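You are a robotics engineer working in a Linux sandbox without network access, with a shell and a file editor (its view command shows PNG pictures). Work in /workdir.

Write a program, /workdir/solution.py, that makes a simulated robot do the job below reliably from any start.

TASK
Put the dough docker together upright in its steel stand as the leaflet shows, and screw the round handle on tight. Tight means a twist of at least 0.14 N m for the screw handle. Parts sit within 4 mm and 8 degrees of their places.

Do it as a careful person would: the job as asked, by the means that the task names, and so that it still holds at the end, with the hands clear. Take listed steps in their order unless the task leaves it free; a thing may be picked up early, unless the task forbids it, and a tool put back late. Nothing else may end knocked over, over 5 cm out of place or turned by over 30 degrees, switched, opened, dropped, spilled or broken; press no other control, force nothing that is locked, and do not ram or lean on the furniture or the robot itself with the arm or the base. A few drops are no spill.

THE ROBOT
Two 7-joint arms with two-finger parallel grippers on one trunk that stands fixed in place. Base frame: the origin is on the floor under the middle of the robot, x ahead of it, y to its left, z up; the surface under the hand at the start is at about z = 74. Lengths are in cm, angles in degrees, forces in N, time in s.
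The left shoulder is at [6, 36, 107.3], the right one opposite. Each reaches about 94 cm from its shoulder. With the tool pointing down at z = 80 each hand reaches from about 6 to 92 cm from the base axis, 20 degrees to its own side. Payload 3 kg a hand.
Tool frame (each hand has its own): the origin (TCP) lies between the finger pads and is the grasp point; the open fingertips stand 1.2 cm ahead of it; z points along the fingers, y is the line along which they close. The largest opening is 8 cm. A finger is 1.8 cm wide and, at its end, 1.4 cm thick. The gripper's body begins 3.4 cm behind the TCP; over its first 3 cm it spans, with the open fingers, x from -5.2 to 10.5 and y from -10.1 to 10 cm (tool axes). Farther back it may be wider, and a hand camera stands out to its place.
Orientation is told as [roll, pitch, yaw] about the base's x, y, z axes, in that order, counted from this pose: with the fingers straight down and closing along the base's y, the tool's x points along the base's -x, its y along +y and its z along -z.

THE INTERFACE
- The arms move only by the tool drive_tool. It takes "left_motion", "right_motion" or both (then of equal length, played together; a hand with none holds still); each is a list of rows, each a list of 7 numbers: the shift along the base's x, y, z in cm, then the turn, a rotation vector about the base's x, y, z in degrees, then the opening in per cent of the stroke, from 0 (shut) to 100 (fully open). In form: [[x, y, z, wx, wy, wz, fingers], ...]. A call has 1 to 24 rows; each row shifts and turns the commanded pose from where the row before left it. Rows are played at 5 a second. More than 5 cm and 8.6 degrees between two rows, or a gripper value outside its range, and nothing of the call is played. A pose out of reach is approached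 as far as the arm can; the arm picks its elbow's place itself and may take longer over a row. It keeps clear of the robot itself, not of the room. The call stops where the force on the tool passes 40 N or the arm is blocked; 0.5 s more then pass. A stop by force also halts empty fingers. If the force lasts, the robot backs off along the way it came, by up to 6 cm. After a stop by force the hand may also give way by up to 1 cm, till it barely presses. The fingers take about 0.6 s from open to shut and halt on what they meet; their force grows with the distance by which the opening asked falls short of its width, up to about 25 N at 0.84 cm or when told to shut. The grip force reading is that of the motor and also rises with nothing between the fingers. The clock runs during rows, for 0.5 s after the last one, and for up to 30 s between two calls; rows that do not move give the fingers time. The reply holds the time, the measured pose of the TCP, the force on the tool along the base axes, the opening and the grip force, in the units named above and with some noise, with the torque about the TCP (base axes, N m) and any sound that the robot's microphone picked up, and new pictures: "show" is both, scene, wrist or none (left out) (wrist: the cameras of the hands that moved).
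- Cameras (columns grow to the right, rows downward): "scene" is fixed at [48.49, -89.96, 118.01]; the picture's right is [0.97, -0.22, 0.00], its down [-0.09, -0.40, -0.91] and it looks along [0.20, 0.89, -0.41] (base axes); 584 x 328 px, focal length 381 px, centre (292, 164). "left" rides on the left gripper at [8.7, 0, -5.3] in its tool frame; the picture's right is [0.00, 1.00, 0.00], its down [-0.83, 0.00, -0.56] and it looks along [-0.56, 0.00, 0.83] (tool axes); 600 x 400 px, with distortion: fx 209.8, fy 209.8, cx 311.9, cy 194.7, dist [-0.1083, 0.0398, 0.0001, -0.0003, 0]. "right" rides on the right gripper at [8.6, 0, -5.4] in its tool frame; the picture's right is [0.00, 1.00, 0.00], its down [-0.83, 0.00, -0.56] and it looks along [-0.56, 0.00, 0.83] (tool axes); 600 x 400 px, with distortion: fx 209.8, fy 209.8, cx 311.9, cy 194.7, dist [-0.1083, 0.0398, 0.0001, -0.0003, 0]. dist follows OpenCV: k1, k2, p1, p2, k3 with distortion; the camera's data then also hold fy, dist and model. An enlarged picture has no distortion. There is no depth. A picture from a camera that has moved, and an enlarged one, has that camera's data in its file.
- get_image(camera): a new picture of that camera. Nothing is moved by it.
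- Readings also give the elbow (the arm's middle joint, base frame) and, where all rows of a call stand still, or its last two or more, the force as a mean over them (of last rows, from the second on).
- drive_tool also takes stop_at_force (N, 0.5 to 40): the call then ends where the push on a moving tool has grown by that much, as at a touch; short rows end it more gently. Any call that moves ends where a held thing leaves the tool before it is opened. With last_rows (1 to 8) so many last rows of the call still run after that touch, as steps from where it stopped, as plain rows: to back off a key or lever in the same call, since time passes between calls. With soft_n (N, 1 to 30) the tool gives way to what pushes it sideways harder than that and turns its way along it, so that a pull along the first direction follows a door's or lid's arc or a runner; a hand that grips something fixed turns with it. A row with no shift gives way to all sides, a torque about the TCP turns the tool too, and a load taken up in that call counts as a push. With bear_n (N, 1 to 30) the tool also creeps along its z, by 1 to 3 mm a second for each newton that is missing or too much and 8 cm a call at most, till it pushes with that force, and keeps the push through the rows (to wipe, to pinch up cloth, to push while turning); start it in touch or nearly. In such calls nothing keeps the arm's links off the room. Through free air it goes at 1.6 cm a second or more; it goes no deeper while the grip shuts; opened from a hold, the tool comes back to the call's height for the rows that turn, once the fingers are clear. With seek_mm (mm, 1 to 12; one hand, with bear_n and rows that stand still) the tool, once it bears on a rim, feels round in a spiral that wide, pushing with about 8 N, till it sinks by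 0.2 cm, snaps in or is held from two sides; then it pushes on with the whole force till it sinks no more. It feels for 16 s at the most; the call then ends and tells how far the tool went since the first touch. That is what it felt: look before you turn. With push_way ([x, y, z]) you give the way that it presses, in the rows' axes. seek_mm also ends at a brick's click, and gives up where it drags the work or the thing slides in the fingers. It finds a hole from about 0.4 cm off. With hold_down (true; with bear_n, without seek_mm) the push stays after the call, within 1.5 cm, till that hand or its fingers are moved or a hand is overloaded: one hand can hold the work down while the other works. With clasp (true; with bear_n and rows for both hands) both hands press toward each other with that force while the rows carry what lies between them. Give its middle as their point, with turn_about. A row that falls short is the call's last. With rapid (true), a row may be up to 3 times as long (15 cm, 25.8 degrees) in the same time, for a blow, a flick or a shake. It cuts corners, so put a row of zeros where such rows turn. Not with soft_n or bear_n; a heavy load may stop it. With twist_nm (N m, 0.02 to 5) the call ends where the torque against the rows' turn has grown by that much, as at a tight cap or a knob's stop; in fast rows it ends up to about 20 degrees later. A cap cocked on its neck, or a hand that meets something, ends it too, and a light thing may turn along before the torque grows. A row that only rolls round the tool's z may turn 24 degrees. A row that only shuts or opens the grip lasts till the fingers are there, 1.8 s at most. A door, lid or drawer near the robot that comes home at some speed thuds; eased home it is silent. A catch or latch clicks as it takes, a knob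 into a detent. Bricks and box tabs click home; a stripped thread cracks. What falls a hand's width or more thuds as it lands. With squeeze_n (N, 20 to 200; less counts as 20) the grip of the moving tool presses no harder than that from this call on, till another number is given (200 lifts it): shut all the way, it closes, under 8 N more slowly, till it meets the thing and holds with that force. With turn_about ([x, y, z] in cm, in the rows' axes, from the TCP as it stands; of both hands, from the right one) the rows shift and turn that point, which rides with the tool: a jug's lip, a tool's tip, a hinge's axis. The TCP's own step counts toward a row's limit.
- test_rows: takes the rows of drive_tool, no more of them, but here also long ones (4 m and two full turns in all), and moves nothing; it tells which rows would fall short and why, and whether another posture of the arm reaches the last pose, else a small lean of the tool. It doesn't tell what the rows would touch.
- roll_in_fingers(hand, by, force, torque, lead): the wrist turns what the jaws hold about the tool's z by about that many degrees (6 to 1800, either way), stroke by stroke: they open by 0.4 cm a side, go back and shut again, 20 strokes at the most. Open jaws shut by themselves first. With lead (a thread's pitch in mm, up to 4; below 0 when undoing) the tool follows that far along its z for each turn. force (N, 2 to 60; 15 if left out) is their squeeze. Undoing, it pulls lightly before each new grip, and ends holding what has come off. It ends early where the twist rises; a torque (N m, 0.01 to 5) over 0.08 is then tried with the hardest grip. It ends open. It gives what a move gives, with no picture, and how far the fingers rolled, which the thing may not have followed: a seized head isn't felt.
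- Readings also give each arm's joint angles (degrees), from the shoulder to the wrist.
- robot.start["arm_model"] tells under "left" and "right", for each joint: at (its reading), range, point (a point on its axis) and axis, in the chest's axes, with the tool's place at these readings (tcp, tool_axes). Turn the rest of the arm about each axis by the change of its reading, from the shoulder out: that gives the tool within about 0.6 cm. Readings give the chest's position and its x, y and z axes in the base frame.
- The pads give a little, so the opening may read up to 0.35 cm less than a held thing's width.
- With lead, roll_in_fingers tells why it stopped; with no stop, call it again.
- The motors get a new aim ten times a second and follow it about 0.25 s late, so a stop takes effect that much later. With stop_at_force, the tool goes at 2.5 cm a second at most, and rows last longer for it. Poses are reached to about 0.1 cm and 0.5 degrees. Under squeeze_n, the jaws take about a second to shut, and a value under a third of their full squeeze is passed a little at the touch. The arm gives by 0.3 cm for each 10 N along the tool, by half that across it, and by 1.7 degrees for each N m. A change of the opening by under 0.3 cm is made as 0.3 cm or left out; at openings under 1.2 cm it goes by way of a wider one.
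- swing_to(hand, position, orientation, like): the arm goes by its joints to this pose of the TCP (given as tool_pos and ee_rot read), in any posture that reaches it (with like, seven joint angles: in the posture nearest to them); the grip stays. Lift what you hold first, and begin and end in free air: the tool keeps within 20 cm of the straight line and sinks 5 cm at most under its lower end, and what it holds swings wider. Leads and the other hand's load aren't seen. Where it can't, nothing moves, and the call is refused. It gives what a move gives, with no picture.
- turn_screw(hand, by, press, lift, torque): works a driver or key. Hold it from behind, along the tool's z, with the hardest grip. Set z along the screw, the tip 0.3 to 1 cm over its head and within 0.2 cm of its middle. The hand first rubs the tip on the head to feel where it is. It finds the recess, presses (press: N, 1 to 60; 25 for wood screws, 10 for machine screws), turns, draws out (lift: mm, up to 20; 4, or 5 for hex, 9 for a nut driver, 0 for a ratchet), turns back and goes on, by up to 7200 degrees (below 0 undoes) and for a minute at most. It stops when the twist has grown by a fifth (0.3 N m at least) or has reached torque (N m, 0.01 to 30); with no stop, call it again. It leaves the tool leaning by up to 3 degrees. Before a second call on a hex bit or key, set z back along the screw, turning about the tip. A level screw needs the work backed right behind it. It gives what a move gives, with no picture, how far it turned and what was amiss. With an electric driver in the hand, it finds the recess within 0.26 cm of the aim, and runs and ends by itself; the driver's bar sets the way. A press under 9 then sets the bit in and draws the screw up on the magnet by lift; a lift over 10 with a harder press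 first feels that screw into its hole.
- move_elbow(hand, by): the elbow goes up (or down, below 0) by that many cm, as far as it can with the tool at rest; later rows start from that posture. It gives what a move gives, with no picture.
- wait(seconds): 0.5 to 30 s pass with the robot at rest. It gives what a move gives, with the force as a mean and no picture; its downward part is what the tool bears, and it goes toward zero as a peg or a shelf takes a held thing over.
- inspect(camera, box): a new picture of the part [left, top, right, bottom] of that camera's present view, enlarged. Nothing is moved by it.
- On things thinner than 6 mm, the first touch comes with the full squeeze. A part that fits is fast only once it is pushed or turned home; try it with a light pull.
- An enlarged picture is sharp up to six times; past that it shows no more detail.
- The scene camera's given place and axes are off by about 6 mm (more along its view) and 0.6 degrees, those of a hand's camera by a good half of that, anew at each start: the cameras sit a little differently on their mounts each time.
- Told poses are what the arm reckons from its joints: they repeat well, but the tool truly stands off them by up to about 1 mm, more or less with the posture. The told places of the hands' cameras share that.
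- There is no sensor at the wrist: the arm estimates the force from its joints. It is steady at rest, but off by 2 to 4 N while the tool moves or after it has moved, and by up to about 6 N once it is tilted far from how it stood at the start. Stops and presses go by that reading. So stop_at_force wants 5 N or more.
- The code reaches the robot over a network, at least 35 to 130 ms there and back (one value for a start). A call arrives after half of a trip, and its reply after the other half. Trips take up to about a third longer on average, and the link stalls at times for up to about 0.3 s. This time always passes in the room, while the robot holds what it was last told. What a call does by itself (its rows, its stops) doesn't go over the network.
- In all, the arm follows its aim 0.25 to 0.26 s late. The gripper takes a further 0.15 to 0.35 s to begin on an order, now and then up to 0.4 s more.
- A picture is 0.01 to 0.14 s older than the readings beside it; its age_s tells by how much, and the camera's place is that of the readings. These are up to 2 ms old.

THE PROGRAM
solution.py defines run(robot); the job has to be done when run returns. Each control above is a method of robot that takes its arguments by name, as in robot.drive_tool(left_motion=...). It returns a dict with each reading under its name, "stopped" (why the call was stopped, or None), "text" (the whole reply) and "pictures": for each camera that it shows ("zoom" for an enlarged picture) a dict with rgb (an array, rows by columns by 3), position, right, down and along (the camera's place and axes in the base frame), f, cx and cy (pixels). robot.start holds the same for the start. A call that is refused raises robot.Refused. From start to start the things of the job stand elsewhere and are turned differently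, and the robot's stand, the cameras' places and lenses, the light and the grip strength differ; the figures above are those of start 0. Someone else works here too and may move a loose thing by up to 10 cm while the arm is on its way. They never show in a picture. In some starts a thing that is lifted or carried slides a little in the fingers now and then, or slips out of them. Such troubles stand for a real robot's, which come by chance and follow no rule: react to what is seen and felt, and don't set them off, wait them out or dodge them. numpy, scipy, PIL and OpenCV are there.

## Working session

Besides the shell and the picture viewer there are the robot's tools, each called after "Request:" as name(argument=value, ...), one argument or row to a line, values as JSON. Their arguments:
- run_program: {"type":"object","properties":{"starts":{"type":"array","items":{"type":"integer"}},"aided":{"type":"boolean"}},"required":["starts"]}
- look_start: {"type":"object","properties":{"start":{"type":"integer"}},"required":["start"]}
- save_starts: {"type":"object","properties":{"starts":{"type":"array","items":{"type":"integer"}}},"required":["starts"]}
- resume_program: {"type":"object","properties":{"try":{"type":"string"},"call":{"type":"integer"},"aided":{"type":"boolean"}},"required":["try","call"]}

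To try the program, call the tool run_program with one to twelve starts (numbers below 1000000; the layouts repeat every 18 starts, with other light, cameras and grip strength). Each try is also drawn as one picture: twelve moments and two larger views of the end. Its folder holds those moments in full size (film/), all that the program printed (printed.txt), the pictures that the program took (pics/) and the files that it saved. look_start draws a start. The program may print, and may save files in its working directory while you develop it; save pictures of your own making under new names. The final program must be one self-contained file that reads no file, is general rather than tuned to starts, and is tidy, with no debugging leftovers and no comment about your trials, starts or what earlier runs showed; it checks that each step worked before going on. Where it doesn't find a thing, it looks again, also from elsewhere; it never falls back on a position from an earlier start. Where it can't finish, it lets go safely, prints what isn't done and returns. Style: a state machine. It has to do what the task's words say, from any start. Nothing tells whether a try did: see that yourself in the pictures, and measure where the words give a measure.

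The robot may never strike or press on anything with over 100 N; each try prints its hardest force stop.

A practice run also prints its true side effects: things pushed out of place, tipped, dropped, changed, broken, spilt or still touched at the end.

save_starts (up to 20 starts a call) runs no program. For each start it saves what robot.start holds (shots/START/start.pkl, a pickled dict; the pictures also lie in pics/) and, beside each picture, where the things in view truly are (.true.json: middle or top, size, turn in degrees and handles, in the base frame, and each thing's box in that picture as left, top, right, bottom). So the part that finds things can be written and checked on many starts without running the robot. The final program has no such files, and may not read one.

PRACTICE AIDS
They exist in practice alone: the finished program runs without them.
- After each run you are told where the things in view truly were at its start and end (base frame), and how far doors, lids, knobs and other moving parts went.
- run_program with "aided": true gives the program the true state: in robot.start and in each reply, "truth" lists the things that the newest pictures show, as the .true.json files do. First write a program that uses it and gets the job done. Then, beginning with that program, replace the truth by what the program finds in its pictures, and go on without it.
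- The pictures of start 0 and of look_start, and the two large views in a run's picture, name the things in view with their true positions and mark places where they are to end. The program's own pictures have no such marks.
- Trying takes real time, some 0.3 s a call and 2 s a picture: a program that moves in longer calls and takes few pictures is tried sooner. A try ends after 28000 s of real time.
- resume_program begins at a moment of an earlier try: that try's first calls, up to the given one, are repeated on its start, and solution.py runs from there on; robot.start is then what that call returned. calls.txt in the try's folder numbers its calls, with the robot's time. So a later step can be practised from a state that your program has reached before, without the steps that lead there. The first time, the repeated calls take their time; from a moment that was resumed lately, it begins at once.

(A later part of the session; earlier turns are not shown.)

```bash
cd /workdir && cat dev/p0_base.py dev/p3_arm.py
```

```text
"""Put the dough docker together in its stand and screw the handle on.

Lengths are in cm and angles in degrees. A "frame" is a 4x4 matrix; a "pose" is
[x, y, z, roll, pitch, yaw] of a tool, with the yaw counted on past a half turn.
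"""
import collections
import contextlib
import itertools

import cv2
import numpy as np
from scipy import ndimage
from scipy.spatial.transform import Rotation

# ---------------------------------------------------------------- geometry

X, Y, Z = np.eye(3)
TOOL_DOWN = np.diag([-1.0, 1.0, -1.0])


def unit(v):
    return v / np.maximum(np.linalg.norm(v, axis=-1, keepdims=True), 1e-9)


def turn(vector):
    """Rotation matrix of a rotation vector."""
    return Rotation.from_rotvec(vector, degrees=True).as_matrix()


def turn_vector(matrix):
    return Rotation.from_matrix(matrix).as_rotvec(degrees=True)


def turn_onto(a, b):
    """The least rotation that takes direction a to direction b."""
    axis = np.cross(a, b)
    return turn(unit(axis if np.linalg.norm(axis) > 1e-9 else X) * angle(a, b))


def angle(a, b):
    return np.degrees(np.arccos(np.clip(unit(a) @ unit(b), -1, 1)))


def heading(v):
    return np.degrees(np.arctan2(v[..., 1], v[..., 0]))


def wrap(a, period=360):
    return (a + period / 2) % period - period / 2


def apart(a, b):
    """Distance of two points as seen from above."""
    return np.linalg.norm(np.asarray(a)[..., :2] - np.asarray(b)[..., :2], axis=-1)


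def frame(position=(0, 0, 0), rotation=np.eye(3)):
    """One frame, or many of many positions or rotations."""
    result = np.zeros(np.broadcast_shapes(np.shape(position)[:-1], np.shape(rotation)[:-2]) + (4, 4))
    result[..., :3, :3], result[..., :3, 3], result[..., 3, 3] = rotation, position, 1
    return result


def level(position, yaw=0.0):
    return frame(position, turn(np.multiply.outer(yaw, Z)))


def inverse(f):
    return frame(-f[:3, :3].T @ f[:3, 3], f[:3, :3].T)


def carry(f, points):
    """Points of frame f, told in the frame that f is told in."""
    return np.asarray(points) @ f[:3, :3].T + f[:3, 3]


def tool_axes(poses):
    return Rotation.from_euler("xyz", np.asarray(poses)[..., 3:], degrees=True).as_matrix() @ TOOL_DOWN


def frame_of(pose):
    return frame(pose[:3], tool_axes(pose))


def pose_of(f):
    turns = Rotation.from_matrix(f[..., :3, :3] @ TOOL_DOWN).as_euler("xyz", degrees=True)
    return np.concatenate([f[..., :3, 3], turns], axis=-1)


def pose_near(f, other):
    """The pose of a frame, with the yaw that is nearest to another pose's."""
    pose = pose_of(f)
    pose[5] = other[5] + wrap(pose[5] - other[5])
    return pose


def shifted(pose, shift):
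    return np.asarray(pose) + np.r_[shift, 0, 0, 0]


def circle(radius, z, count=48):
    a = np.arange(count) * 2 * np.pi / count
    return np.c_[radius * np.cos(a), radius * np.sin(a), np.full(count, z)]


def lathe(*profile, count=48):
    """Points on a round convex body with the given (radius, z) profile."""
    return np.vstack([circle(r, z, count) for r, z in profile])


def block(*values):
    """Every combination of the given values, one in each row."""
    return np.array(list(itertools.product(*values)), float)


# ---------------------------------------------------------------- the arms

UPPER_ARM, FOREARM, WRIST_BACK, WRIST_SIDE = 32.66, 39.28, 20.7, 8.8
STROKE, PALM_BACK = 8.0, 3.4


class Setback(Exception):
    """A step did not work; the message says what was seen or felt."""


def balls(points, radius):
    return np.c_[points, np.full(len(points), radius)]


def carry_balls(axes, origins, spheres):
    """Balls of one frame, laid out for each of many frames."""
    centres = spheres[:, :3] @ np.swapaxes(axes, -1, -2) + origins[:, None]
    return np.dstack([centres, np.broadcast_to(spheres[:, 3], centres.shape[:2])])


# The gripper's body, the camera and the last link as balls in the tool's frame, margins included.
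PALM = np.vstack([balls(block((-0.8, 0.8), np.linspace(-9.1, 9.1, 13), (-4.4,)), 1.3),
                  balls(block((0,), np.linspace(-7.4, 7.4, 7), (-7.2,)), 3.5),
                  balls(block((-2.6, -4.2), (-0.9, 0.9), (-4.5, -6.6)), 1.6)])
CAMERA = np.vstack([balls([[9.1, 0, -6.1]], 2.6), balls([[4.5, 0, -9.5], [7.0, 0, -8.8]], 2.2)])
FLANGE = balls([[0, 0, -13], [0, 0, -18]], 5.2)


def finger_balls(width, gap):
    """Points of the room that the fingers sweep when they close from gap to width."""
    across = (-0.9, -0.3, 0.3, 0.9)
    parts = [block(across, np.linspace(width / 2, gap / 2 + 1.4, 6), (1.2,))]
    parts += [block(across, (width / 2, gap / 2 + 0.7, gap / 2 + out), (z,))
              for z, out in ((0.3, 1.45), (-0.6, 1.55), (-1.5, 2.1), (-2.5, 2.6))]
    points = np.vstack(parts)
    return balls(np.vstack([points, points * [1, -1, 1]]), 0.0)


def hand_bodies(gap):
    """What the hand's own camera sees of the hand, as convex bodies in the tool's frame."""
    pad = block((-0.9, 0.9), (gap / 2, gap / 2 + 1.5), (-0.55, 1.2))
    shank = np.vstack([block((-0.9, 0.9), (gap / 2 + 0.1, gap / 2 + 1.55), (-0.5,)),
                       block((-1.1, 1.1), (gap / 2 + 0.1, gap / 2 + 2.7), (-2.4, -3.5))])
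    return [pad, shank, pad * [1, -1, 1], shank * [1, -1, 1], block((-5.2, 2.3), (-10, 10), (-3.3, -6))]


def fit_pads(sights, along):
    """Where the finger pads seem to be for a camera that sits off its told place, most of all along its view."""
    spread, found = [0.4, 0.4, 0.4, 0.3, 0.3, 0.3], []
    for depth in np.arange(-1.8, 1.9, 0.3):
        seen, _ = fit(sights, frame(depth * along), spread, reaches=(16, 12, 8, 5), search=1.3, slack=3)
        for reaches in ((16, 10, 6), (6, 4, 3, 3)):
            seen, score = fit(sights, frame(seen[:3, 3]), spread, reaches, slack=0.05)
        found.append((seen, score))
    return max(found, key=lambda result: result[1])


class Arm:
    """One arm with its gripper and its camera."""

    def __init__(self, robot, side):
        start, model = robot.start, robot.start["arm_model"][side]
        self.robot, self.side, self.readings = robot, side, dict(start)
        self.shoulder = carry(frame(start["chest position"], np.transpose(start["chest axes"])), model["point"][0])
        self.outward = np.sign(self.shoulder[1])
        self.sense = np.sign(np.dot(model["axis"][6], model["tool_axes"][2]))
        self.twists = np.sort(self.sense * np.array(model["range"][6]))
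        self.knob = balls([[2.5, 5.5 * self.outward, -13], [5.0, 4.0 * self.outward, -13]], 4.2)
        self.lens = start["pictures"][side]
        self.aim = self.pose
        self.asked_gap = min(self.gap, STROKE)
        self.mount = inverse(self.tool) @ View(self.lens).camera
        self.correction = np.eye(4)
        self.tone = (*WOOD, 4.85)
        self.held = None  # the part in the fingers, placed in the tool's frame

    # ---- readings

    def call(self, control, **arguments):
        reply = getattr(self.robot, control)(**arguments)
        self.readings.update(reply)
        return reply

    def reading(self, name):
        return np.array(self.readings[f"{self.side}_{name}"], float)

    @property
    def gap(self):
        return float(self.reading("finger_gap"))

    @property
    def pose(self):
        pose = np.r_[self.reading("tool_pos"), self.reading("ee_rot")]
        yaw = heading(pose[:3] - self.shoulder) - self.sense * self.reading("joint angles")[6]
        pose[5] = yaw + wrap(pose[5] - yaw)
        return pose

    @property
    def tool(self):
        return frame_of(self.pose)

    @property
    def home(self):
        return np.array([42, self.shoulder[1], 102, 0, 0, 0.0])

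    # ---- what the arm can do

    def posture(self, poses):
        """The wrist's centre, the forearm's way back, the wrist's side and the stretch, with the elbow up."""
        along = tool_axes(poses)[..., 2]
        hub = poses[:, :3] - WRIST_BACK * along
        back = unit(unit(self.shoulder - hub) + 0.7 * Z)
        for _ in range(3):
            side = unit(back - (back * along).sum(1, keepdims=True) * along)
            wrist = hub + WRIST_SIDE * side
            stretch = np.linalg.norm(self.shoulder - wrist, axis=1)
            inward = unit(self.shoulder - wrist)
            upward = unit(Z - inward[:, 2:] * inward)
            rise = np.arccos(np.clip((stretch ** 2 + FOREARM ** 2 - UPPER_ARM ** 2) / (2 * stretch * FOREARM), -1, 1))
            rise = rise[:, None] + np.radians(12.1)
            back = np.cos(rise) * inward + np.sin(rise) * upward
        return wrist, back, side, stretch

    def strain(self, poses):
        """How hard each pose is on the joints: near 0 when easy, infinite beyond their reach."""
        axes = tool_axes(poses)
        wrist, back, side, stretch = self.posture(poses)
        bearing = heading(wrist - self.shoulder)
        twist = np.degrees(np.arctan2(-(side * axes[..., 1]).sum(1), (side * axes[..., 0]).sum(1)))
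        twist = bearing - poses[:, 5] + wrap(twist - bearing + poses[:, 5])
        spare = np.minimum(twist - self.twists[0], self.twists[1] - twist)
        bend = np.degrees(np.arccos(np.clip(-(back * axes[..., 2]).sum(1), -1, 1)))
        unflipped = (np.cross(axes[..., 2], side) * np.cross(self.shoulder - wrist, Z)).sum(1) > 0.25 * stretch
        fits = ((stretch > 27) & (stretch < 70.8) & (spare > 10) & (bend > 22) & (bend < 150) & unflipped
                & (poses[:, 1] * self.outward > -20))
        cost = (np.clip(stretch - 66, 0, None) * 0.8 + np.clip(40 - spare, 0, None) * 0.05
                + np.clip(40 - bend, 0, None) * 0.1 + np.abs(twist) * 0.012)
        return np.where(fits, cost, np.inf)

    def body(self, poses, fingers):
        """The hand and the forearm as balls, for each pose."""
        axes = tool_axes(poses)
        wrist, back, side, _ = self.posture(poses)
        hinge = np.cross(axes[..., 2], side)
        centres = [wrist + k * hinge for k in (-7.5, 0, 7.5)] + [wrist - WRIST_SIDE * side - 2 * axes[..., 2]]
        centres += [wrist + d * back + k * hinge for d in (8, 16, 24) for k in (-5, 5)]
        forearm = np.dstack([np.stack(centres, 1), np.full((len(poses), len(centres)), 6.6)])
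        hand = np.vstack([fingers, PALM, CAMERA, FLANGE, self.knob])
        return np.hstack([carry_balls(axes, poses[:, :3], hand), forearm])

    def load(self):
        """The fingers as they stand and what they hold, as balls in the tool's frame."""
        fingers = finger_balls(self.gap, max(self.gap, self.asked_gap))
        return fingers if self.held is None else np.vstack([fingers, balls(self.held.points[::4], 0.0)])

    # ---- moving

    def rows_to(self, start, goal, step):
        path = np.linspace(start, goal, 9)
        axes = tool_axes(path)
        swing = np.linalg.norm(turn_vector(axes[1:] @ np.swapaxes(axes[:-1], 1, 2)), axis=1).max() * 8
        count = int(np.ceil(max(np.linalg.norm(goal[:3] - start[:3]) / step, swing / 8.2, 1)))
        marks = np.r_[0:count, count - 0.3, count] / count if count > 1 else np.array([0.0, 1.0])
        path = start + marks[:, None] * (goal - start)
        axes = tool_axes(path)
        return np.c_[np.diff(path[:, :3], axis=0), turn_vector(axes[1:] @ np.swapaxes(axes[:-1], 1, 2)),
                     np.full(len(path) - 1, 100 * self.asked_gap / STROKE)]

    def drive(self, *route, step=4.5, **guard):
        """Go straight from pose to pose; False if something stopped the arm."""
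        route = [self.aim] + [np.array(pose, float) for pose in route]
        rows = np.vstack([self.rows_to(a, b, step) for a, b in zip(route, route[1:])])
        for first in range(0, len(rows), 24):
            if self.call("drive_tool", **{f"{self.side}_motion": rows[first:first + 24].tolist()}, **guard)["stopped"]:
                self.aim = self.pose
                break
        else:
            self.aim = route[-1]
        if self.held is not None and self.gap < self.held.kind.width - 0.6:
            name, self.held = self.held.kind.name, None
            raise Setback(f"the {name} slipped out of the fingers")
        return not self.readings["stopped"]

    def go(self, *route, within=0.6, step=4.5):
        """Go through free air, and correct what the joints leave undone at the end."""
        goal = np.array(route[-1], float)
        for _ in range(4):
            if not self.drive(*route, step=step):
                raise Setback(f"the {self.side} arm was stopped: {self.readings['stopped']}")
            miss = goal - self.pose
            if np.linalg.norm(miss[:3]) < within and np.abs(miss[3:]).max() < 0.3 + 5 * within:
                return
            self.aim, route = goal - miss, [goal]
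        if np.linalg.norm(miss[:3]) > 1:
            self.aim = self.pose
            raise Setback(f"the {self.side} arm fell short of its pose")

    def set_gap(self, gap):
        self.asked_gap = float(np.clip(gap, 0, STROKE))
        self.drive(self.aim)

    def release(self, gap=STROKE):
        self.held = None
        self.set_gap(gap)

    # ---- looking

    def pixels(self, local):
        """Where points of the camera's frame lie in its distorted picture."""
        k1, k2 = self.lens["dist"][:2]
        flat = local[..., :2] / np.maximum(local[..., 2:], 0.3)
        spread = np.minimum((flat ** 2).sum(-1, keepdims=True), 4)
        return flat * (1 + k1 * spread + k2 * spread ** 2) * self.lens["f"] + [self.lens["cx"], self.lens["cy"]]

    def picture(self, points=None, margin=1.0):
        """The whole picture, or an enlarged one of the given points and a margin round them."""
        if points is None:
            return self.call("get_image", camera=self.side)["pictures"][self.side]
        size = np.array(self.lens["rgb"].shape[1::-1], float)
        local = carry(inverse(self.tool @ self.mount @ self.correction), points)
        pixels = np.clip(self.pixels(local), 0, size)
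        low, high = pixels.min(0), pixels.max(0)
        pad = margin * self.lens["f"] / max(np.median(local[:, 2]), 3)
        half = np.clip(((high - low + 2 * pad) / size).max(), 0.17, 0.98) * size / 2
        middle = np.clip((low + high) / 2, half, size - half)
        box = np.round(np.r_[middle - half, middle + half]).astype(int).tolist()
        return self.call("inspect", camera=self.side, box=box)["pictures"]["zoom"]

    def look(self, points=None, margin=1.0, past_held=True):
        """A view with the camera's true place, in which the hand (and what it holds) is masked."""
        view = View(self.picture(points, margin), self.tone)
        view.camera = view.camera @ self.correction
        view.tool = self.tool
        bodies = hand_bodies(self.gap) + (self.held.bodies if self.held and past_held else [])
        view.hidden = cv2.dilate(view.paint([carry(view.tool, body) for body in bodies]), np.ones((9, 9), np.uint8))
        return view

    def calibrate(self):
        """Find how the camera truly sits from the finger pads, whose places are known; False if that fails."""
        sights = []
        for gap, sides in ((2.0, [(1, -1)]), (STROKE, [(1,), (-1,)])):
            self.set_gap(gap)
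            for side in sides:
                pads = np.vstack([hand_bodies(self.gap)[0] * [1, sign, 1] for sign in side])
                view = View(self.picture(carry(self.tool, pads), 0.8), self.tone)
                sights.append((view.seen_from(self.tool), pads_shape(self.gap)))
        seen, score = fit_pads(sights, self.mount[:3, 2])
        if score > 0.65:
            self.correction = inverse(self.mount) @ inverse(seen) @ self.mount
        return score > 0.65
```

```bash
cd /workdir && cat dev/p6_job.py
```

```text
# ---------------------------------------------------------------- the job

LOOK_HEIGHT = 99.0  # of the TCP: the open fingers pass over the axle's tip
SURVEYS = [((42, 36), (66, 36), (66, 10), (46, 12)), ((36, 48), (58, 54), (70, 24), (56, 2), (38, 18))]
GOOD_FIT = 0.4
HOVER = 0.4  # of a part over its place, before it is lowered
TWIST = 0.25  # N m, with a margin over the 0.14 that is asked
PITCH = 1.25  # mm, of the axle's thread
SETBACKS_A_STEP, PICKS_A_STEP = 9, 12


class Job:
    """The state machine: each state is a method that returns the next one."""

    def __init__(self, robot):
        self.robot = robot
        self.arms = [Arm(robot, side) for side in ("left", "right")]
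        self.scene = Scene(self.arms)
        self.arm = self.part = self.grasp = None
        self.retry = self.calibrate  # the state that follows a setback
        self.surveys = self.setbacks = self.picks = 0
        self.tight = False  # whether the handle has borne the twist

    def run(self, state):
        while state:
            try:
                state = state()
            except (Setback, self.robot.Refused) as setback:
                print(f"Setback: {setback}.")
                self.setbacks += 1
                state = self.recover if self.setbacks <= SETBACKS_A_STEP else self.give_up

    @property
    def kind(self):
        """The sort of part that is due."""
        return ORDER[len(self.scene.built)]

    # ---- shared moves

    def travel(self, arm, goal, within=0.6, without=()):
        """Take an arm to a pose by a clear way, with the other arm at its home."""
        for other in self.arms:
            if other is not arm and apart(other.aim, other.home) > 1:
                other.go(*self.scene.route(other, other.home))
        arm.go(*self.scene.route(arm, goal, without), within=within)

    def two_views(self, arm, points, attitude, height, margin, without, used=()):
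        views = []
        for pose in self.scene.vantages(arm, points, attitude, height, without, used):
            self.travel(arm, pose)
            views.append(arm.look(points, margin))
        return views

    def measure_part(self, part):
        """Fit a loose part in two enlarged views, and from elsewhere if need be; forget it if it isn't there."""
        kind, used = part.kind, []
        arm = min(self.arms, key=lambda arm: apart(arm.shoulder, part.middle))
        attitude = [0, 0, heading(part.middle - arm.shoulder)]
        standing = kind is AXLE and part.place[2, 2] > 0.9
        points = part.points if standing else part.middle + circle(max(kind.radius, kind.high - kind.mark[2]), 0)
        while len(used) < 4:
            views = self.two_views(arm, points, attitude, LOOK_HEIGHT, 1.8, [part], used)
            if not views:
                break
            place, score = (fit_part(kind, views, [part.place], (0.5, 0.5, 0.1, 1, 1, 0.5), 1.3) if standing
                            else fit_resting(kind, views, part.middle))
            if score > GOOD_FIT:
                part.place, part.views = place, views
                part.place = self.scene.settle(part, views)[0]
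                return
            used += views
        self.scene.loose.remove(part)

    def measure_in_hand(self, arm):
        """Correct the place of the held part, which may have slid in the fingers; False if it can't be made out."""
        held = arm.held
        far = held.kind.points[:, 2] < (-10 if held.kind is AXLE else np.inf)
        view = arm.look(carry(arm.tool, held.points[far]), 0.7, past_held=False)
        sights = [(view.seen_from(view.tool), held.kind.shape)]
        slack = [0.1, 0.03, 0.1, 1, 0.5 if held.kind is HANDLE else 3, 1 if held.kind is AXLE else 4]
        place, score = fit(sights, fit(sights, held.place, 2 * np.array(slack), slack=0.1, search=0.2)[0], slack, slack=0.1)
        for tilt in (0, -20, 20):
            guess = frame(rotation=turn(Y * tilt)) @ held.place
            slid, better = fit(sights, guess, [0.6, 0.05, 0.6, 2, 15, 15], slack=0.1, search=1.2)
            slid, better = fit(sights, slid, slack, slack=0.1)
            if better > 1.25 * score:
                place, score = slid, better
        if score > GOOD_FIT:
            held.place = place
        return score > GOOD_FIT

    def feed(self, arm, depth, least):
        """Lower the held part by depth or until it is stopped; where that is too soon, feel for the way in."""
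        start = arm.pose[2]
        for _ in range(3):
            arm.drive(shifted(arm.aim, Z * (start - depth - arm.aim[2])), stop_at_force=7)
            if start - arm.pose[2] > least:
                return
            arm.call("drive_tool", **{f"{arm.side}_motion": [[0] * 7] * 3}, bear_n=5, seek_mm=3, push_way=[0, 0, -1])
            arm.aim = arm.pose
        raise Setback(f"the {self.kind.name} caught {start - arm.pose[2] - HOVER:.1f} cm down its way")

    def put_down(self, arm):
        """Put the held part on a free place of the table."""
        kind = arm.held.kind
        for _ in range(2):
            cost, pose, place = self.scene.plan_set_down(arm, kind, arm.held.place)
            if np.isinf(cost):
                raise Setback(f"there is no place to put the {kind.name} down")
            self.travel(arm, shifted(pose, Z * 2.5))
            before = arm.held.place
            self.measure_in_hand(arm)
            if angle(before[:3, 2], arm.held.place[:3, 2]) < 8:
                break
        pose = pose_near(place @ inverse(arm.held.place), pose)
        arm.go(shifted(pose, Z * 1.2), within=0.1, step=1.5)
        arm.drive(shifted(pose, -Z * 0.1), stop_at_force=6)
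        arm.release(min(kind.width + 2, STROKE))
        self.scene.loose.insert(0, Thing(kind, place))
        self.rise(arm, 6)

    def rise(self, arm, by):
        arm.go(shifted(arm.aim, Z * by), step=2.5)

    # ---- states

    def calibrate(self):
        for arm in self.arms:
            for x, y in SURVEYS[0]:
                self.travel(arm, shifted(arm.home, [x - 42, (y - 36) * arm.outward, 0]))
                if arm.calibrate():
                    break
            else:
                raise Setback(f"the {arm.side} camera can't make out its own fingers")
        self.retry = self.survey
        return self.survey

    def survey(self):
        """Look over the whole table and note where everything is."""
        scene, views = self.scene, []
        spots = SURVEYS[self.setbacks > 1 and self.surveys % 2]
        self.surveys += 1
        for arm in self.arms:
            own = []
            for x, y in spots:
                self.travel(arm, np.r_[x, y * arm.outward, arm.home[2:]])
                own.append(arm.look())
            arm.tone = wood_tone(own)
            for view in own:
                view.tone = arm.tone
            views += own
        scene.update(views)
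        return self.measure

    def measure(self):
        """Look closely at each part that has only been sighted, and see that none is missing."""
        scene, self.retry = self.scene, self.survey
        while sighted := scene.weed():
            self.measure_part(sighted[0])
        if scene.newest and scene.lacking(self.kind, scene.loose):
            return self.verify
        scene.newest = None
        missing = sorted({kind.name for kind in ORDER if scene.lacking(kind, scene.loose) > 0})
        if missing and self.setbacks < 2:
            raise Setback(f"not in sight: {', '.join(missing)}")
        return self.choose

    def choose(self):
        """Settle on the next part, or on one that is in its way, and on how to take it."""
        scene, self.retry = self.scene, self.survey
        if len(scene.built) == len(ORDER):
            return self.finish
        if self.picks == PICKS_A_STEP:
            return self.give_up
        if self.arm and self.arm.held:
            return self.aim
        for part in [part for part in scene.near(scene.stand, np.inf) if part.kind is self.kind]:
            self.part, self.grasp = part, scene.plan_pick(part)
            for other in scene.near(part, 16) if self.grasp.cost > EASY + 5 else ():
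                if scene.plan_pick(part, [other]).cost < self.grasp.cost - 3 and (aside := scene.plan_pick(other)).arm:
                    print(f"The {other.kind.name} is in the way of the {part.kind.name} and is taken first.")
                    self.part, self.grasp = other, aside
                    break
            if self.grasp.arm:
                return self.pick
        raise Setback(f"no {self.kind.name} is in sight and within reach")

    def pick(self):
        """Take a last close look at the part, grip it and lift it."""
        part, kind = self.part, self.part.kind
        _, arm, held, planned, gap = self.grasp
        self.arm, arm.asked_gap = arm, gap
        self.picks += 1
        closing = tool_axes(planned)[:, 1]
        upward = unit(Z - closing[2] * closing) * max(4.2, part.points[:, 2].max() - planned[2] + 2.4)
        self.travel(arm, shifted(planned, upward))
        points = part.points
        near = arm.look(points[np.linalg.norm(points - planned[:3], axis=1) < 8], 1.0)
        place, score = self.scene.settle(part, part.views + [near], search=0.4)
        if score < GOOD_FIT or np.linalg.norm(place[:3, 3] - part.place[:3, 3]) > 0.6:
            part.views = []
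            raise Setback(f"the {kind.name} is not where it was")
        part.place = place
        pose = pose_near(place @ inverse(held), planned)
        arm.go(shifted(pose, upward * 0.6), within=0.08)
        if not arm.drive(pose, stop_at_force=10) and np.linalg.norm(arm.pose[:3] - pose[:3]) > 0.3:
            part.views = []
            raise Setback(f"the fingers met something on their way to the {kind.name}")
        self.scene.loose.remove(part)
        held = inverse(arm.tool) @ place
        arm.set_gap(0)
        if not -0.55 < arm.gap - kind.width < 0.3:
            raise Setback(f"the fingers closed to {arm.gap:.1f} cm on the {kind.name}")
        held[1, 3] -= carry(held, Z * kind.grips[0])[1]
        arm.held = Thing(kind, held)
        arm.go(shifted(arm.aim, Z * 4.5), step=1.2)
        return self.aim

    def aim(self):
        """Bring the part right over its place, measuring both with the same camera."""
        arm, scene, kind = self.arm, self.scene, self.arm.held.kind
        cost, yaw, planned = scene.plan_mount(arm, kind, arm.held.place)
        if np.isinf(cost):
            return self.set_down
        target = scene.stand if kind is AXLE else scene.built[0]
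        marks = carry(target.place, circle(1.5, STAND.high, 8) if kind is AXLE else AXLE.solids[0].points[::4])
        hang = -(arm.load()[:, :3] @ tool_axes(planned)[2]).min()
        views = self.two_views(arm, marks, planned[3:], marks[:, 2].max() + hang + 3, 1.6, [target])
        if not self.measure_in_hand(arm):
            raise Setback(f"the {kind.name} can't be made out in the fingers")
        mouth = scene.find_mouth(views)
        cost, yaw, planned = scene.plan_mount(arm, kind, arm.held.place)
        if np.isinf(cost):
            return self.set_down
        over = pose_near(level(mouth + Z * (HOVER - kind.low), yaw) @ inverse(arm.held.place), planned)
        self.retry, scene.newest = self.verify, Thing(kind, scene.seat(kind))
        self.travel(arm, shifted(over, Z * 2), without=[scene.newest])
        arm.go(over, within=0.04, step=1.2)
        return self.screw if kind is HANDLE else self.lower

    def lower(self):
        """Lower the axle into its socket, or a wheel or spacer over the thread, and let go."""
        arm, kind = self.arm, self.kind
        above = carry(arm.tool, arm.held.place[:3, 3])[2] - self.scene.seat(kind)[2, 3]
        headroom = (arm.held.place[2, 3] + PALM_BACK) / -arm.held.place[2, 2] - 0.45
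        depth = above + 0.2 if kind is AXLE else min(above - 0.15, HOVER - kind.low + min(headroom, 4.0))
        self.feed(arm, depth, above - 0.4 if kind is AXLE else THREAD + 0.75)
        arm.release(kind.width + 1.8)
        self.rise(arm, 5.5)
        return self.verify

    def screw(self):
        """Set the handle on the thread and start it under a light push."""
        arm = self.arm
        self.feed(arm, HOVER + 1.2, HOVER + 0.3)
        arm.held = None
        arm.call("drive_tool", **{f"{arm.side}_motion": [[0, 0, 0, 0, 0, -15, 0]] * 6}, bear_n=5)
        arm.aim = arm.pose
        arm.release(HANDLE.width + 1.6)
        return self.tighten

    def tighten(self):
        """Roll the handle down its thread until the twist is reached twice running."""
        arm, seat, felt = self.arm, self.scene.seat(HANDLE), False
        arm.asked_gap, self.retry, self.tight = HANDLE.width + 1.6, self.verify, False
        for _ in range(7):
            grip = np.r_[carry(seat, Z * 2.6), 0, 0, arm.aim[5]]
            arm.go(*([grip] if apart(arm.aim, grip) < 1 else self.scene.route(arm, shifted(grip, Z * 5)) + [grip]),
                   within=0.08, step=1.2)
            reply = arm.call("roll_in_fingers", hand=arm.side, by=900, force=20, torque=TWIST, lead=PITCH)
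            arm.aim = arm.pose
            before, felt = felt, "torque asked for" in (reply["stopped"] or "")
            if before and felt and reply["fingers rolled"] < 120:
                self.tight = True
                self.rise(arm, 6)
                return self.verify
        raise Setback("the handle does not get tight")

    def verify(self):
        """See that the part sits in its place."""
        arm, scene, kind = self.arm, self.scene, self.kind
        part, self.retry = Thing(kind, scene.seat(kind)), self.survey
        arm.asked_gap = STROKE
        attitude, height = [0, 0, heading(part.middle - arm.shoulder)], max(LOOK_HEIGHT, part.points[:, 2].max() + 4)
        guesses = [part.place @ level((0, 0, 0), a) for a in ((0, 10, 20) if kind is PIN_WHEEL else (0,))]
        guesses += [frame(Z * up) @ part.place for up in (0.5, 1.0) if kind is HANDLE]
        spread, used = (0.1, 0.1, 0.2, 1, 1, 0.5 if kind is AXLE else 4), []
        for quick in (True, False, False)[kind in (AXLE, HANDLE):]:
            views = ([arm.look(part.points)] if quick else
                     self.two_views(arm, part.points, attitude, height, 1.0, [scene.newest, *scene.built], used))
            used += views
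            place, score = fit_part(kind, views, guesses, spread, search=0.3) if views else (None, 0)
            if score > GOOD_FIT and abs(place[2, 3] - part.place[2, 3]) < 0.35 and (self.tight or kind is not HANDLE):
                break
            if score > GOOD_FIT and kind is HANDLE:
                self.retry = self.tighten
                raise Setback("the handle is not screwed home")
        else:
            raise Setback(f"the {kind.name} is not in its place")
        if kind is AXLE:
            part.place = place
        scene.built.append(part)
        scene.newest, self.setbacks, self.picks = None, 0, 0
        print(f"Step {len(scene.built)}: the {kind.name} is in place.")
        return self.choose

    def set_down(self):
        """Put the part down so that it can be taken in a better way or by the other arm."""
        self.put_down(self.arm)
        return self.measure

    def recover(self):
        """Back out, and go on from what is now the case."""
        for arm in self.arms:
            if arm.held is None and arm.asked_gap < arm.gap + 0.3 < STROKE:
                arm.release(arm.gap + 1.0)
            if arm.aim[2] < arm.home[2] - 1:
                self.rise(arm, 5)
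            if arm.held is None:
                arm.asked_gap = STROKE
        if self.arm and self.arm.held:
            self.retry, self.scene.newest = self.survey, None
            return (self.set_down, self.aim, self.survey)[self.setbacks % 3]
        return self.retry

    def give_up(self):
        """Let go safely and tell what is left."""
        for arm in self.arms:
            for step in (self.recover, lambda: arm.held and self.put_down(arm)):
                with contextlib.suppress(Setback, self.robot.Refused):
                    step()
        return self.finish

    def finish(self):
        """Take the hands away and tell how far the job got."""
        for arm in self.arms:
            with contextlib.suppress(Setback, self.robot.Refused):
                arm.go(*self.scene.route(arm, arm.home))
        left = [kind.name for kind in ORDER[len(self.scene.built):]]
        print(f"Not done: {', '.join(left)}." if left else "Done: the docker is together and its handle is tight.")


def run(robot):
    job = Job(robot)
    job.run(job.calibrate)
```

```bash
cd /workdir && cat dev/p4_scene.py
```

```text
# ---------------------------------------------------------------- the table, and where a hand can go on it

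LIFTS = (0.3, 0.5, 0.7, 0.85, 1.0, 1.12)  # how far the TCP may stand over the place that is gripped
EASY = 12  # the cost of a grasp that has room all round

# held is the part's frame in the tool's; gap is the opening on the way there.
Grasp = collections.namedtuple("Grasp", "cost arm held pose gap", defaults=[None] * 4)


class Scene:
    """What is known of the table and of the things on it."""

    def __init__(self, arms):
        self.arms = arms
        self.stand = self.leaflet = None
        self.newest = None  # the part that has been put on the stand and is not yet checked
        self.boards, self.loose, self.built = [], [], []
        self.bare = np.zeros((0, 3))  # places with bare table all round them

    @property
    def fixtures(self):
        return [thing for thing in (self.stand, self.leaflet, *self.boards, *self.built, self.newest) if thing]

    def near(self, thing, reach):
        """The other loose parts within reach of a thing, the nearest first."""
        others = [other for other in self.loose if other is not thing and apart(other.middle, thing.middle) < reach]
        return sorted(others, key=lambda other: apart(other.middle, thing.middle))

    def distance(self, points, without=()):
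        """How far each point is from the table and from all on it."""
        result = points[..., 2] - TABLE
        for thing in self.fixtures + self.loose:
            if thing not in without:
                corners = thing.points
                near = np.all((points > corners.min(0) - 10) & (points < corners.max(0) + 10), axis=-1)
                result[near] = np.minimum(result[near], thing.distance(points[near]))
        return result

    def room(self, spheres, without=()):
        return (self.distance(spheres[..., :3], without) - spheres[..., 3]).min(-1)

    def rate(self, arm, frames, fingers, without=(), shave=0.0):
        """The poses of many tool frames and the cost of each: infinite where out of reach or touching.

        shave is how much of the margin round the hand and the arm may be given up.
        """
        options = pose_of(frames) + np.multiply.outer([-360, 0, 360], [0, 0, 0, 0, 0, 1])[:, None]
        strain = np.maximum(*[arm.strain(shifted(options, Z * up).reshape(-1, 6)) for up in (0, 5)]).reshape(3, -1)
        poses, cost = options[strain.argmin(0), np.arange(len(frames))], strain.min(0)
        reached = np.flatnonzero(np.isfinite(cost))
        for lot in np.split(reached, range(1000, len(reached), 1000)) if len(reached) else ():
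            body = arm.body(poses[lot], fingers)
            body[:, len(fingers):, 3] -= shave
            room = self.room(body, without)
            clear = room > 0.14 - 0.3 * shave
            aside = self.room(body[clear] + [0, 0, 0.5, 0], without)
            cost[lot[~clear]] = np.inf
            cost[lot[clear]] += 14 * np.clip(0.62 - aside, 0, None) + 12 * np.clip(0.3 - room[clear], 0, None)
        return poses, cost

    def route(self, arm, goal, without=()):
        """A clear way to a pose: straight if that will do, else up, across and down."""
        here, fingers = arm.aim, arm.load()
        lowest = max(min(here[2], goal[2]), TABLE + 9)
        routes = [[goal]] if apart(here, goal) < 1 or min(here[2], goal[2]) >= lowest else []
        for height in np.arange(lowest, TABLE + 42, 3.0):
            routes.append([shifted(pose, Z * max(height - pose[2], 0)) for pose in (here, goal)] + [goal])
        ends = self.room(arm.body(np.array([here, goal]), fingers), without)
        for route in routes:
            a, b = ([here] + route)[-2:] if len(route) == 1 else route[:2]
            path = np.linspace(a, b, int(max(np.linalg.norm((b - a)[:3]) / 1.5, np.abs(b - a)[3:].max() / 6)) + 2)
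            if self.room(arm.body(path, fingers), without).min() >= min(2.2, ends.min() - 0.05 if len(route) == 1 else 9):
                return [pose for pose, last in zip(route, [here] + route) if np.abs(pose - last).max() > 1e-6] or [goal]
        raise Setback(f"there is no clear way for the {arm.side} arm")

    # ---- what the pictures show

    def update(self, views):
        """Bring the scene up to date from whole pictures of the table."""
        stand, leaflet, boards = find_stand(views), find_leaflet(views), find_boards(views)
        if stand and not (self.stand and apart(stand.middle, self.stand.middle) < 0.8):
            for part in self.built:
                part.place = stand.place @ inverse(self.stand.place) @ part.place
            self.stand = stand
        self.leaflet, self.boards = leaflet or self.leaflet, boards or self.boards
        if not (self.stand and self.leaflet and self.boards):
            raise Setback("the stand, the leaflet and the two boards are not all in sight")
        axles = [Thing(AXLE, self.boards[0].place @ frame((*HOLDER.at, HOLDER.low - AXLE.low)))] * self.lacking(AXLE, [])
        screens = [body for thing in (self.stand, *self.built, *axles) for body in thing.bodies]
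        screens.append(carry(self.leaflet.place, LEAFLET.shape.bodies[0]))
        top = find_table_top(views) * (self.leaflet.distance(GRID + Z * TABLE) > 0)
        top *= np.min([apart(GRID, arm.shoulder) for arm in self.arms], axis=0) < 90
        self.bare = (GRID + Z * TABLE)[::5, ::5][top[::5, ::5] > 9]
        seen = axles + find_loose(Plan(views, screens), top > 2)
        kept = [known for known in self.loose if known.views
                and any(part.kind is known.kind and apart(known.middle, part.middle) < 1.2 for part in seen)]
        self.loose = kept + sorted(seen, key=lambda part: ORDER.index(part.kind))

    def lacking(self, kind, found):
        """How many parts of a kind are neither built in, nor held, nor among those found."""
        held = [arm.held for arm in self.arms if arm.held]
        return ORDER.count(kind) - sum(part.kind is kind for part in self.built + held + found)

    def weed(self):
        """Forget the sightings that measured parts account for; gives those that are left to be measured."""
        found, sighted = [], []
        for part in sorted(self.loose, key=lambda part: not part.views):
            if self.lacking(part.kind, found) > 0 and all(known.distance(part.middle) > 0.3 for known in found):
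                (found if part.views else sighted).append(part)
        self.loose = found + sighted
        return sighted

    def find_mouth(self, views):
        """Where the next part enters: the stand's socket or the axle's tip, fitted in close views."""
        if not views:
            raise Setback("there is no clear view of the part's place")
        if self.built:
            thing, shape = self.built[0], axle_shape(max(self.stack_top, -6))
            guesses = [frame(off) @ thing.place for off in block((0, -0.4, 0.4), (0, -0.4, 0.4), (0,))]
            spread, search = (0.3, 0.3, 0.1, 0.5, 0.5, 0.01), 0.25
        else:
            thing, shape = self.stand, SOCKET
            guesses = [thing.place @ level((0, 0, 0), yaw) for yaw in range(0, 180, 30)]
            spread, search = (0.4, 0.4, 0.08, 0.05, 0.05, 10), 0.8
        place, score = max((fit([(view, shape) for view in views], guess, spread, search=search) for guess in guesses),
                           key=lambda result: result[1])
        if score < GOOD_FIT:
            raise Setback(f"the {thing.kind.name} is not where it was")
        if self.built:
            foot = carry(self.stand.place, Z * SOCKET_FLOOR)
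            thing.place = frame(place[:3, 3], turn_onto(Z, place[:3, 3] - foot) @ self.stand.place[:3, :3])
            return place[:3, 3]
        thing.place = level((*place[:2, 3], TABLE), heading(place[:, 0]))
        return carry(place, Z * STAND.high)

    # ---- where the parts belong

    @property
    def stack_top(self):
        """How high the stack reaches, along the axle."""
        return COLLAR_TOP + sum(part.kind.high - part.kind.low for part in self.built[1:])

    def seat(self, kind):
        """The frame in which the next part ends."""
        stand = self.stand.place
        if kind is AXLE:
            return level(stand[:3, 3] + Z * (SOCKET_FLOOR - AXLE.low), heading(stand[:, 0]))
        return level(carry(self.built[0].place, Z * (self.stack_top - kind.low)), heading(stand[:, 0]))

    def plan_mount(self, arm, kind, held):
        """The best yaw at which a part, held so, goes in its place: (cost, yaw, pose)."""
        if kind is not ORDER[len(self.built)] or angle(-Z, held[:3, 2]) > (6 if kind is HANDLE else 48):
            return np.inf, None, None
        seat = self.seat(kind)
        position = seat[:3, 3] + Z
        if kind is not AXLE:
            position[2] = max(position[2], self.built[0].place[2, 3] - 2.5)
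        yaws = heading(seat[:, 0]) + np.arange(0, 360, kind.period)
        poses, cost = self.rate(arm, level(position, yaws) @ inverse(held), finger_balls(kind.width, kind.width + 1))
        best = np.argmin(cost)
        return cost[best] + 0.06 * angle(-Z, held[:3, 2]), yaws[best], poses[best]

    def free_spots(self, arm, kind):
        """Places where a part can be put down, with how well an arm could then take it to the axle."""
        spots = self.bare[np.isfinite(arm.strain(np.c_[self.bare + 2 * Z, np.zeros((len(self.bare), 3))]))]
        things = self.fixtures + self.loose
        space = np.min([thing.distance(spots + 0.6 * Z) for thing in things], axis=0)
        cost = np.where(space > kind.radius + 2.5, np.clip(kind.radius + 9 - space, 0, None), np.inf)
        upright = np.zeros((len(spots) + 1, 6))
        upright[:, :3] = np.vstack([spots + 2 * Z, self.stand.place[:3, 3] + 25 * Z])
        onward = [other.strain(upright) for other in self.arms]
        cost += np.min([strain[:-1] + strain[-1] for strain in onward], axis=0) + 0.1 * apart(spots, upright[-1])
        chosen = []
        for i in np.argsort(cost):
            if np.isfinite(cost[i]) and len(chosen) < 6 and all(apart(spots[i], spots[j]) > 6 for j in chosen):
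                chosen.append(i)
        return spots[chosen], cost[chosen]

    def plan_set_down(self, arm, kind, held):
        """The best way to put a part down so that it can be taken better: (cost, pose, its frame there)."""
        spots, spot_cost = self.free_spots(arm, kind)
        if not len(spots):
            return np.inf, None, None
        slants = {HANDLE: (0, -90, 90), AXLE: (-90, 90)}.get(kind, np.r_[-50:51:10, 130:231:10])
        square = turn(Z * (90 - heading(held[1, :3])))
        spot, yaw, slant = block(range(len(spots)), range(0, 360, 15), slants).T
        spot = spot.astype(int)
        axes = turn(np.outer(yaw, Z)) @ turn(np.outer(slant, Y)) @ square
        heights = -(axes[:, 2] @ kind.points.T).min(1)
        places = frame(spots[spot] + np.outer(heights, Z), axes)
        tools = frame(Z * 0.25) @ places @ inverse(held)
        lean = np.degrees(np.arccos(np.clip(-tools[:, 2, 2], -1, 1)))
        spot, slant, axes, places, tools, lean = (a[lean < 76] for a in (spot, slant, axes, places, tools, lean))
        if not len(tools):
            return np.inf, None, None
        poses, cost = self.rate(arm, tools, finger_balls(kind.width, min(kind.width + 2, STROKE)))
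        cost += 30 + spot_cost[spot] + 0.04 * lean
        if kind in (HANDLE, AXLE):
            askew = np.abs(wrap(heading(axes[:, :, 2]) - heading(spots[spot] - arm.shoulder)))
            cost += (slant != 0) * (40 + 0.1 * askew + 0.5 * np.abs(apart(spots[spot], arm.shoulder) - 50))
        else:
            cost += 0.1 * np.abs(wrap(slant, 180))
        best = np.argmin(cost)
        return cost[best], shifted(poses[best], -0.25 * Z), places[best]

    # ---- how to take a part

    def settle(self, part, views, search=0.0):
        """Fit a part at the height of what it rests on, which is known better than views tell: (frame, score)."""
        points = part.points
        floor = np.full(len(points), TABLE)
        for base in (self.stand, *self.boards):
            plate = base.kind.solids[0]
            over = plate.distance(carry(inverse(base.place), points) * [1, 1, 0] + Z * plate.high / 2) < -0.35
            floor[over] = TABLE + plate.high
        sunk = (floor - points[:, 2]).max()
        rested = frame(Z * sunk * (-0.45 < sunk < 0.6)) @ part.place
        turns = (1, 1, 0.5) if part.kind is AXLE else (3, 3, 3)
        return fit_part(part.kind, views, [rested], (0.3, 0.3, 0.015, *turns), search)

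    def grasps(self, arm, part, cramped, without=()):
        """All ways to take a part, the cheapest first.

        For a cramped part the search is finer, the jaws open less and it may lie off the pads' middle.
        """
        kind, place = part.kind, part.place
        azimuths = kind.azimuths if cramped or kind is PIN_WHEEL else kind.azimuths[::2]
        azimuth, tilt = block(azimuths, range(-140, 141, 5 if cramped else 10)).T
        if kind in (GUIDE, SPACER, HANDLE) and place[2, 2] < 0.99:
            azimuth += heading(place[2, :3])
        axes = place[:3, :3] @ turn(np.outer(azimuth, Z)) @ turn(np.outer(tilt, Y)) @ TOOL_DOWN
        lean, roll = np.degrees(np.arccos(np.clip(-axes[:, 2, 2], -1, 1))), np.degrees(np.arcsin(np.abs(axes[:, 2, 1])))
        slides = (0, -0.5, 0.5) if cramped and kind is not PIN_WHEEL else (0,)
        way, grip, lift, slide = block(np.flatnonzero((lean < 58) & (roll < 24)), kind.grips, LIFTS, slides).T
        axes, lean, roll = (values[way.astype(int)] for values in (axes, lean, roll))
        offset = lift[:, None] * unit(Z - axes[:, 2, 1:2] * axes[..., 1]) + slide[:, None] * axes[..., 0]
        tools = frame(carry(place, np.outer(grip, Z)) + offset, axes)
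        keep = np.flatnonzero(np.abs((offset * axes[..., 0]).sum(1)) < 0.57)
        effort = 0.04 * lean + 0.12 * roll + 3 * lift + 3 * np.abs(slide)
        found = []
        for play, penalty in ((0.25, 6),) if cramped else ((0.9, 0), (0.4, 2.5)):
            gap = kind.width + 2 * play
            poses, cost = self.rate(arm, tools[keep], finger_balls(kind.width, gap), [part, *without], 0.35 * cramped)
            found += [Grasp(cost[i] + penalty + effort[k], arm, inverse(tools[k]) @ place, poses[i], gap)
                      for i, k in enumerate(keep) if cost[i] < np.inf]
        return sorted(found, key=lambda grasp: grasp.cost)

    def plan_pick(self, part, without=()):
        """The best grasp for a part, with a view to what comes after it."""
        best, least, kind = Grasp(np.inf), np.inf, part.kind
        palm = np.vstack([PALM, CAMERA])
        for cramped, arm in itertools.product((False, True), self.arms):
            onward = {}
            for grasp in [] if cramped and best.cost < EASY else self.grasps(arm, part, cramped, without):
                if grasp.cost >= least:
                    break
                held = grasp.held
                key = (*np.round(held[:3, 0 if kind is AXLE else 2:3].ravel(), 2), *np.round(held[:3, 3] / 1.5))
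                if key not in onward:
                    onward[key] = self.plan_mount(arm, kind, held)[0]
                    if np.isinf(onward[key]) and grasp.cost + 30 < least:
                        onward[key] = self.plan_set_down(arm, kind, held)[0]
                if grasp.cost + onward[key] < least and np.all(Thing(kind, held).distance(palm[:, :3]) > palm[:, 3]):
                    best, least = grasp, grasp.cost + onward[key]
        return best

    # ---- where to look from

    def vantages(self, arm, points, attitude, height, without=(), used=()):
        """Two poses at this attitude and height from which the camera sees the points well and from two sides."""
        middle, axes = points.mean(0), tool_axes(np.r_[0, 0, 0, attitude])
        camera = frame(rotation=axes) @ arm.mount
        drop = height + camera[2, 3] - middle[2]
        slope, bearing = block((0.2, 0.45, 0.7, 1.0, 1.4), range(-180, 180, 20)).T
        eyes = middle + drop * (slope[:, None] * turn(np.outer(bearing + attitude[2], Z))[..., 0] + Z)
        poses = np.c_[eyes - camera[:3, 3], np.tile(attitude, (len(eyes), 1))]
        marks = points[::max(1, len(points) // 13)]
        pixels = arm.pixels((marks - eyes[:, None]) @ camera[:3, :3])
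        seen = np.all((pixels > 12) & (pixels < np.array(arm.lens["rgb"].shape[1::-1]) - 12), axis=-1)
        lengths = np.linalg.norm(eyes[:, None] - marks, axis=-1)[..., None, None]
        rays = marks[:, None] + unit(eyes[:, None] - marks)[:, :, None] * (0.8 + (lengths - 5) * np.linspace(0, 1, 36)[:, None])
        seen &= self.distance(rays, without).min(-1) > 0.1
        near = (rays - poses[:, None, None, :3]) @ axes
        seen &= ~np.any([np.all((near > body.min(0) - 0.3) & (near < body.max(0) + 0.3), axis=-1).any(-1)
                         for body in hand_bodies(arm.asked_gap) + (arm.held.bodies if arm.held else [])], axis=0)
        worth = 3 * seen.mean(1) - 0.5 * np.abs(slope - 0.6) - 0.02 * arm.strain(poses)
        worth -= sum(0.6 * (np.linalg.norm(eyes - view.camera[:3, 3], axis=1) < 0.25 * drop) for view in used)
        worth[(self.room(arm.body(poses, arm.load())) < 1.5) | (seen.mean(1) < 0.4)] = -np.inf
        sight = unit(eyes - middle)
        pairs = worth[:, None] + worth + np.minimum(np.degrees(np.arccos(np.clip(sight @ sight.T, -1, 1))), 45) / 25
        pairs -= 0.003 * apart(poses, arm.aim)[:, None]
        if not np.isfinite(pairs.max()):
            return []
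        return [poses[i] for i in np.unravel_index(np.argmax(pairs), pairs.shape)]
```

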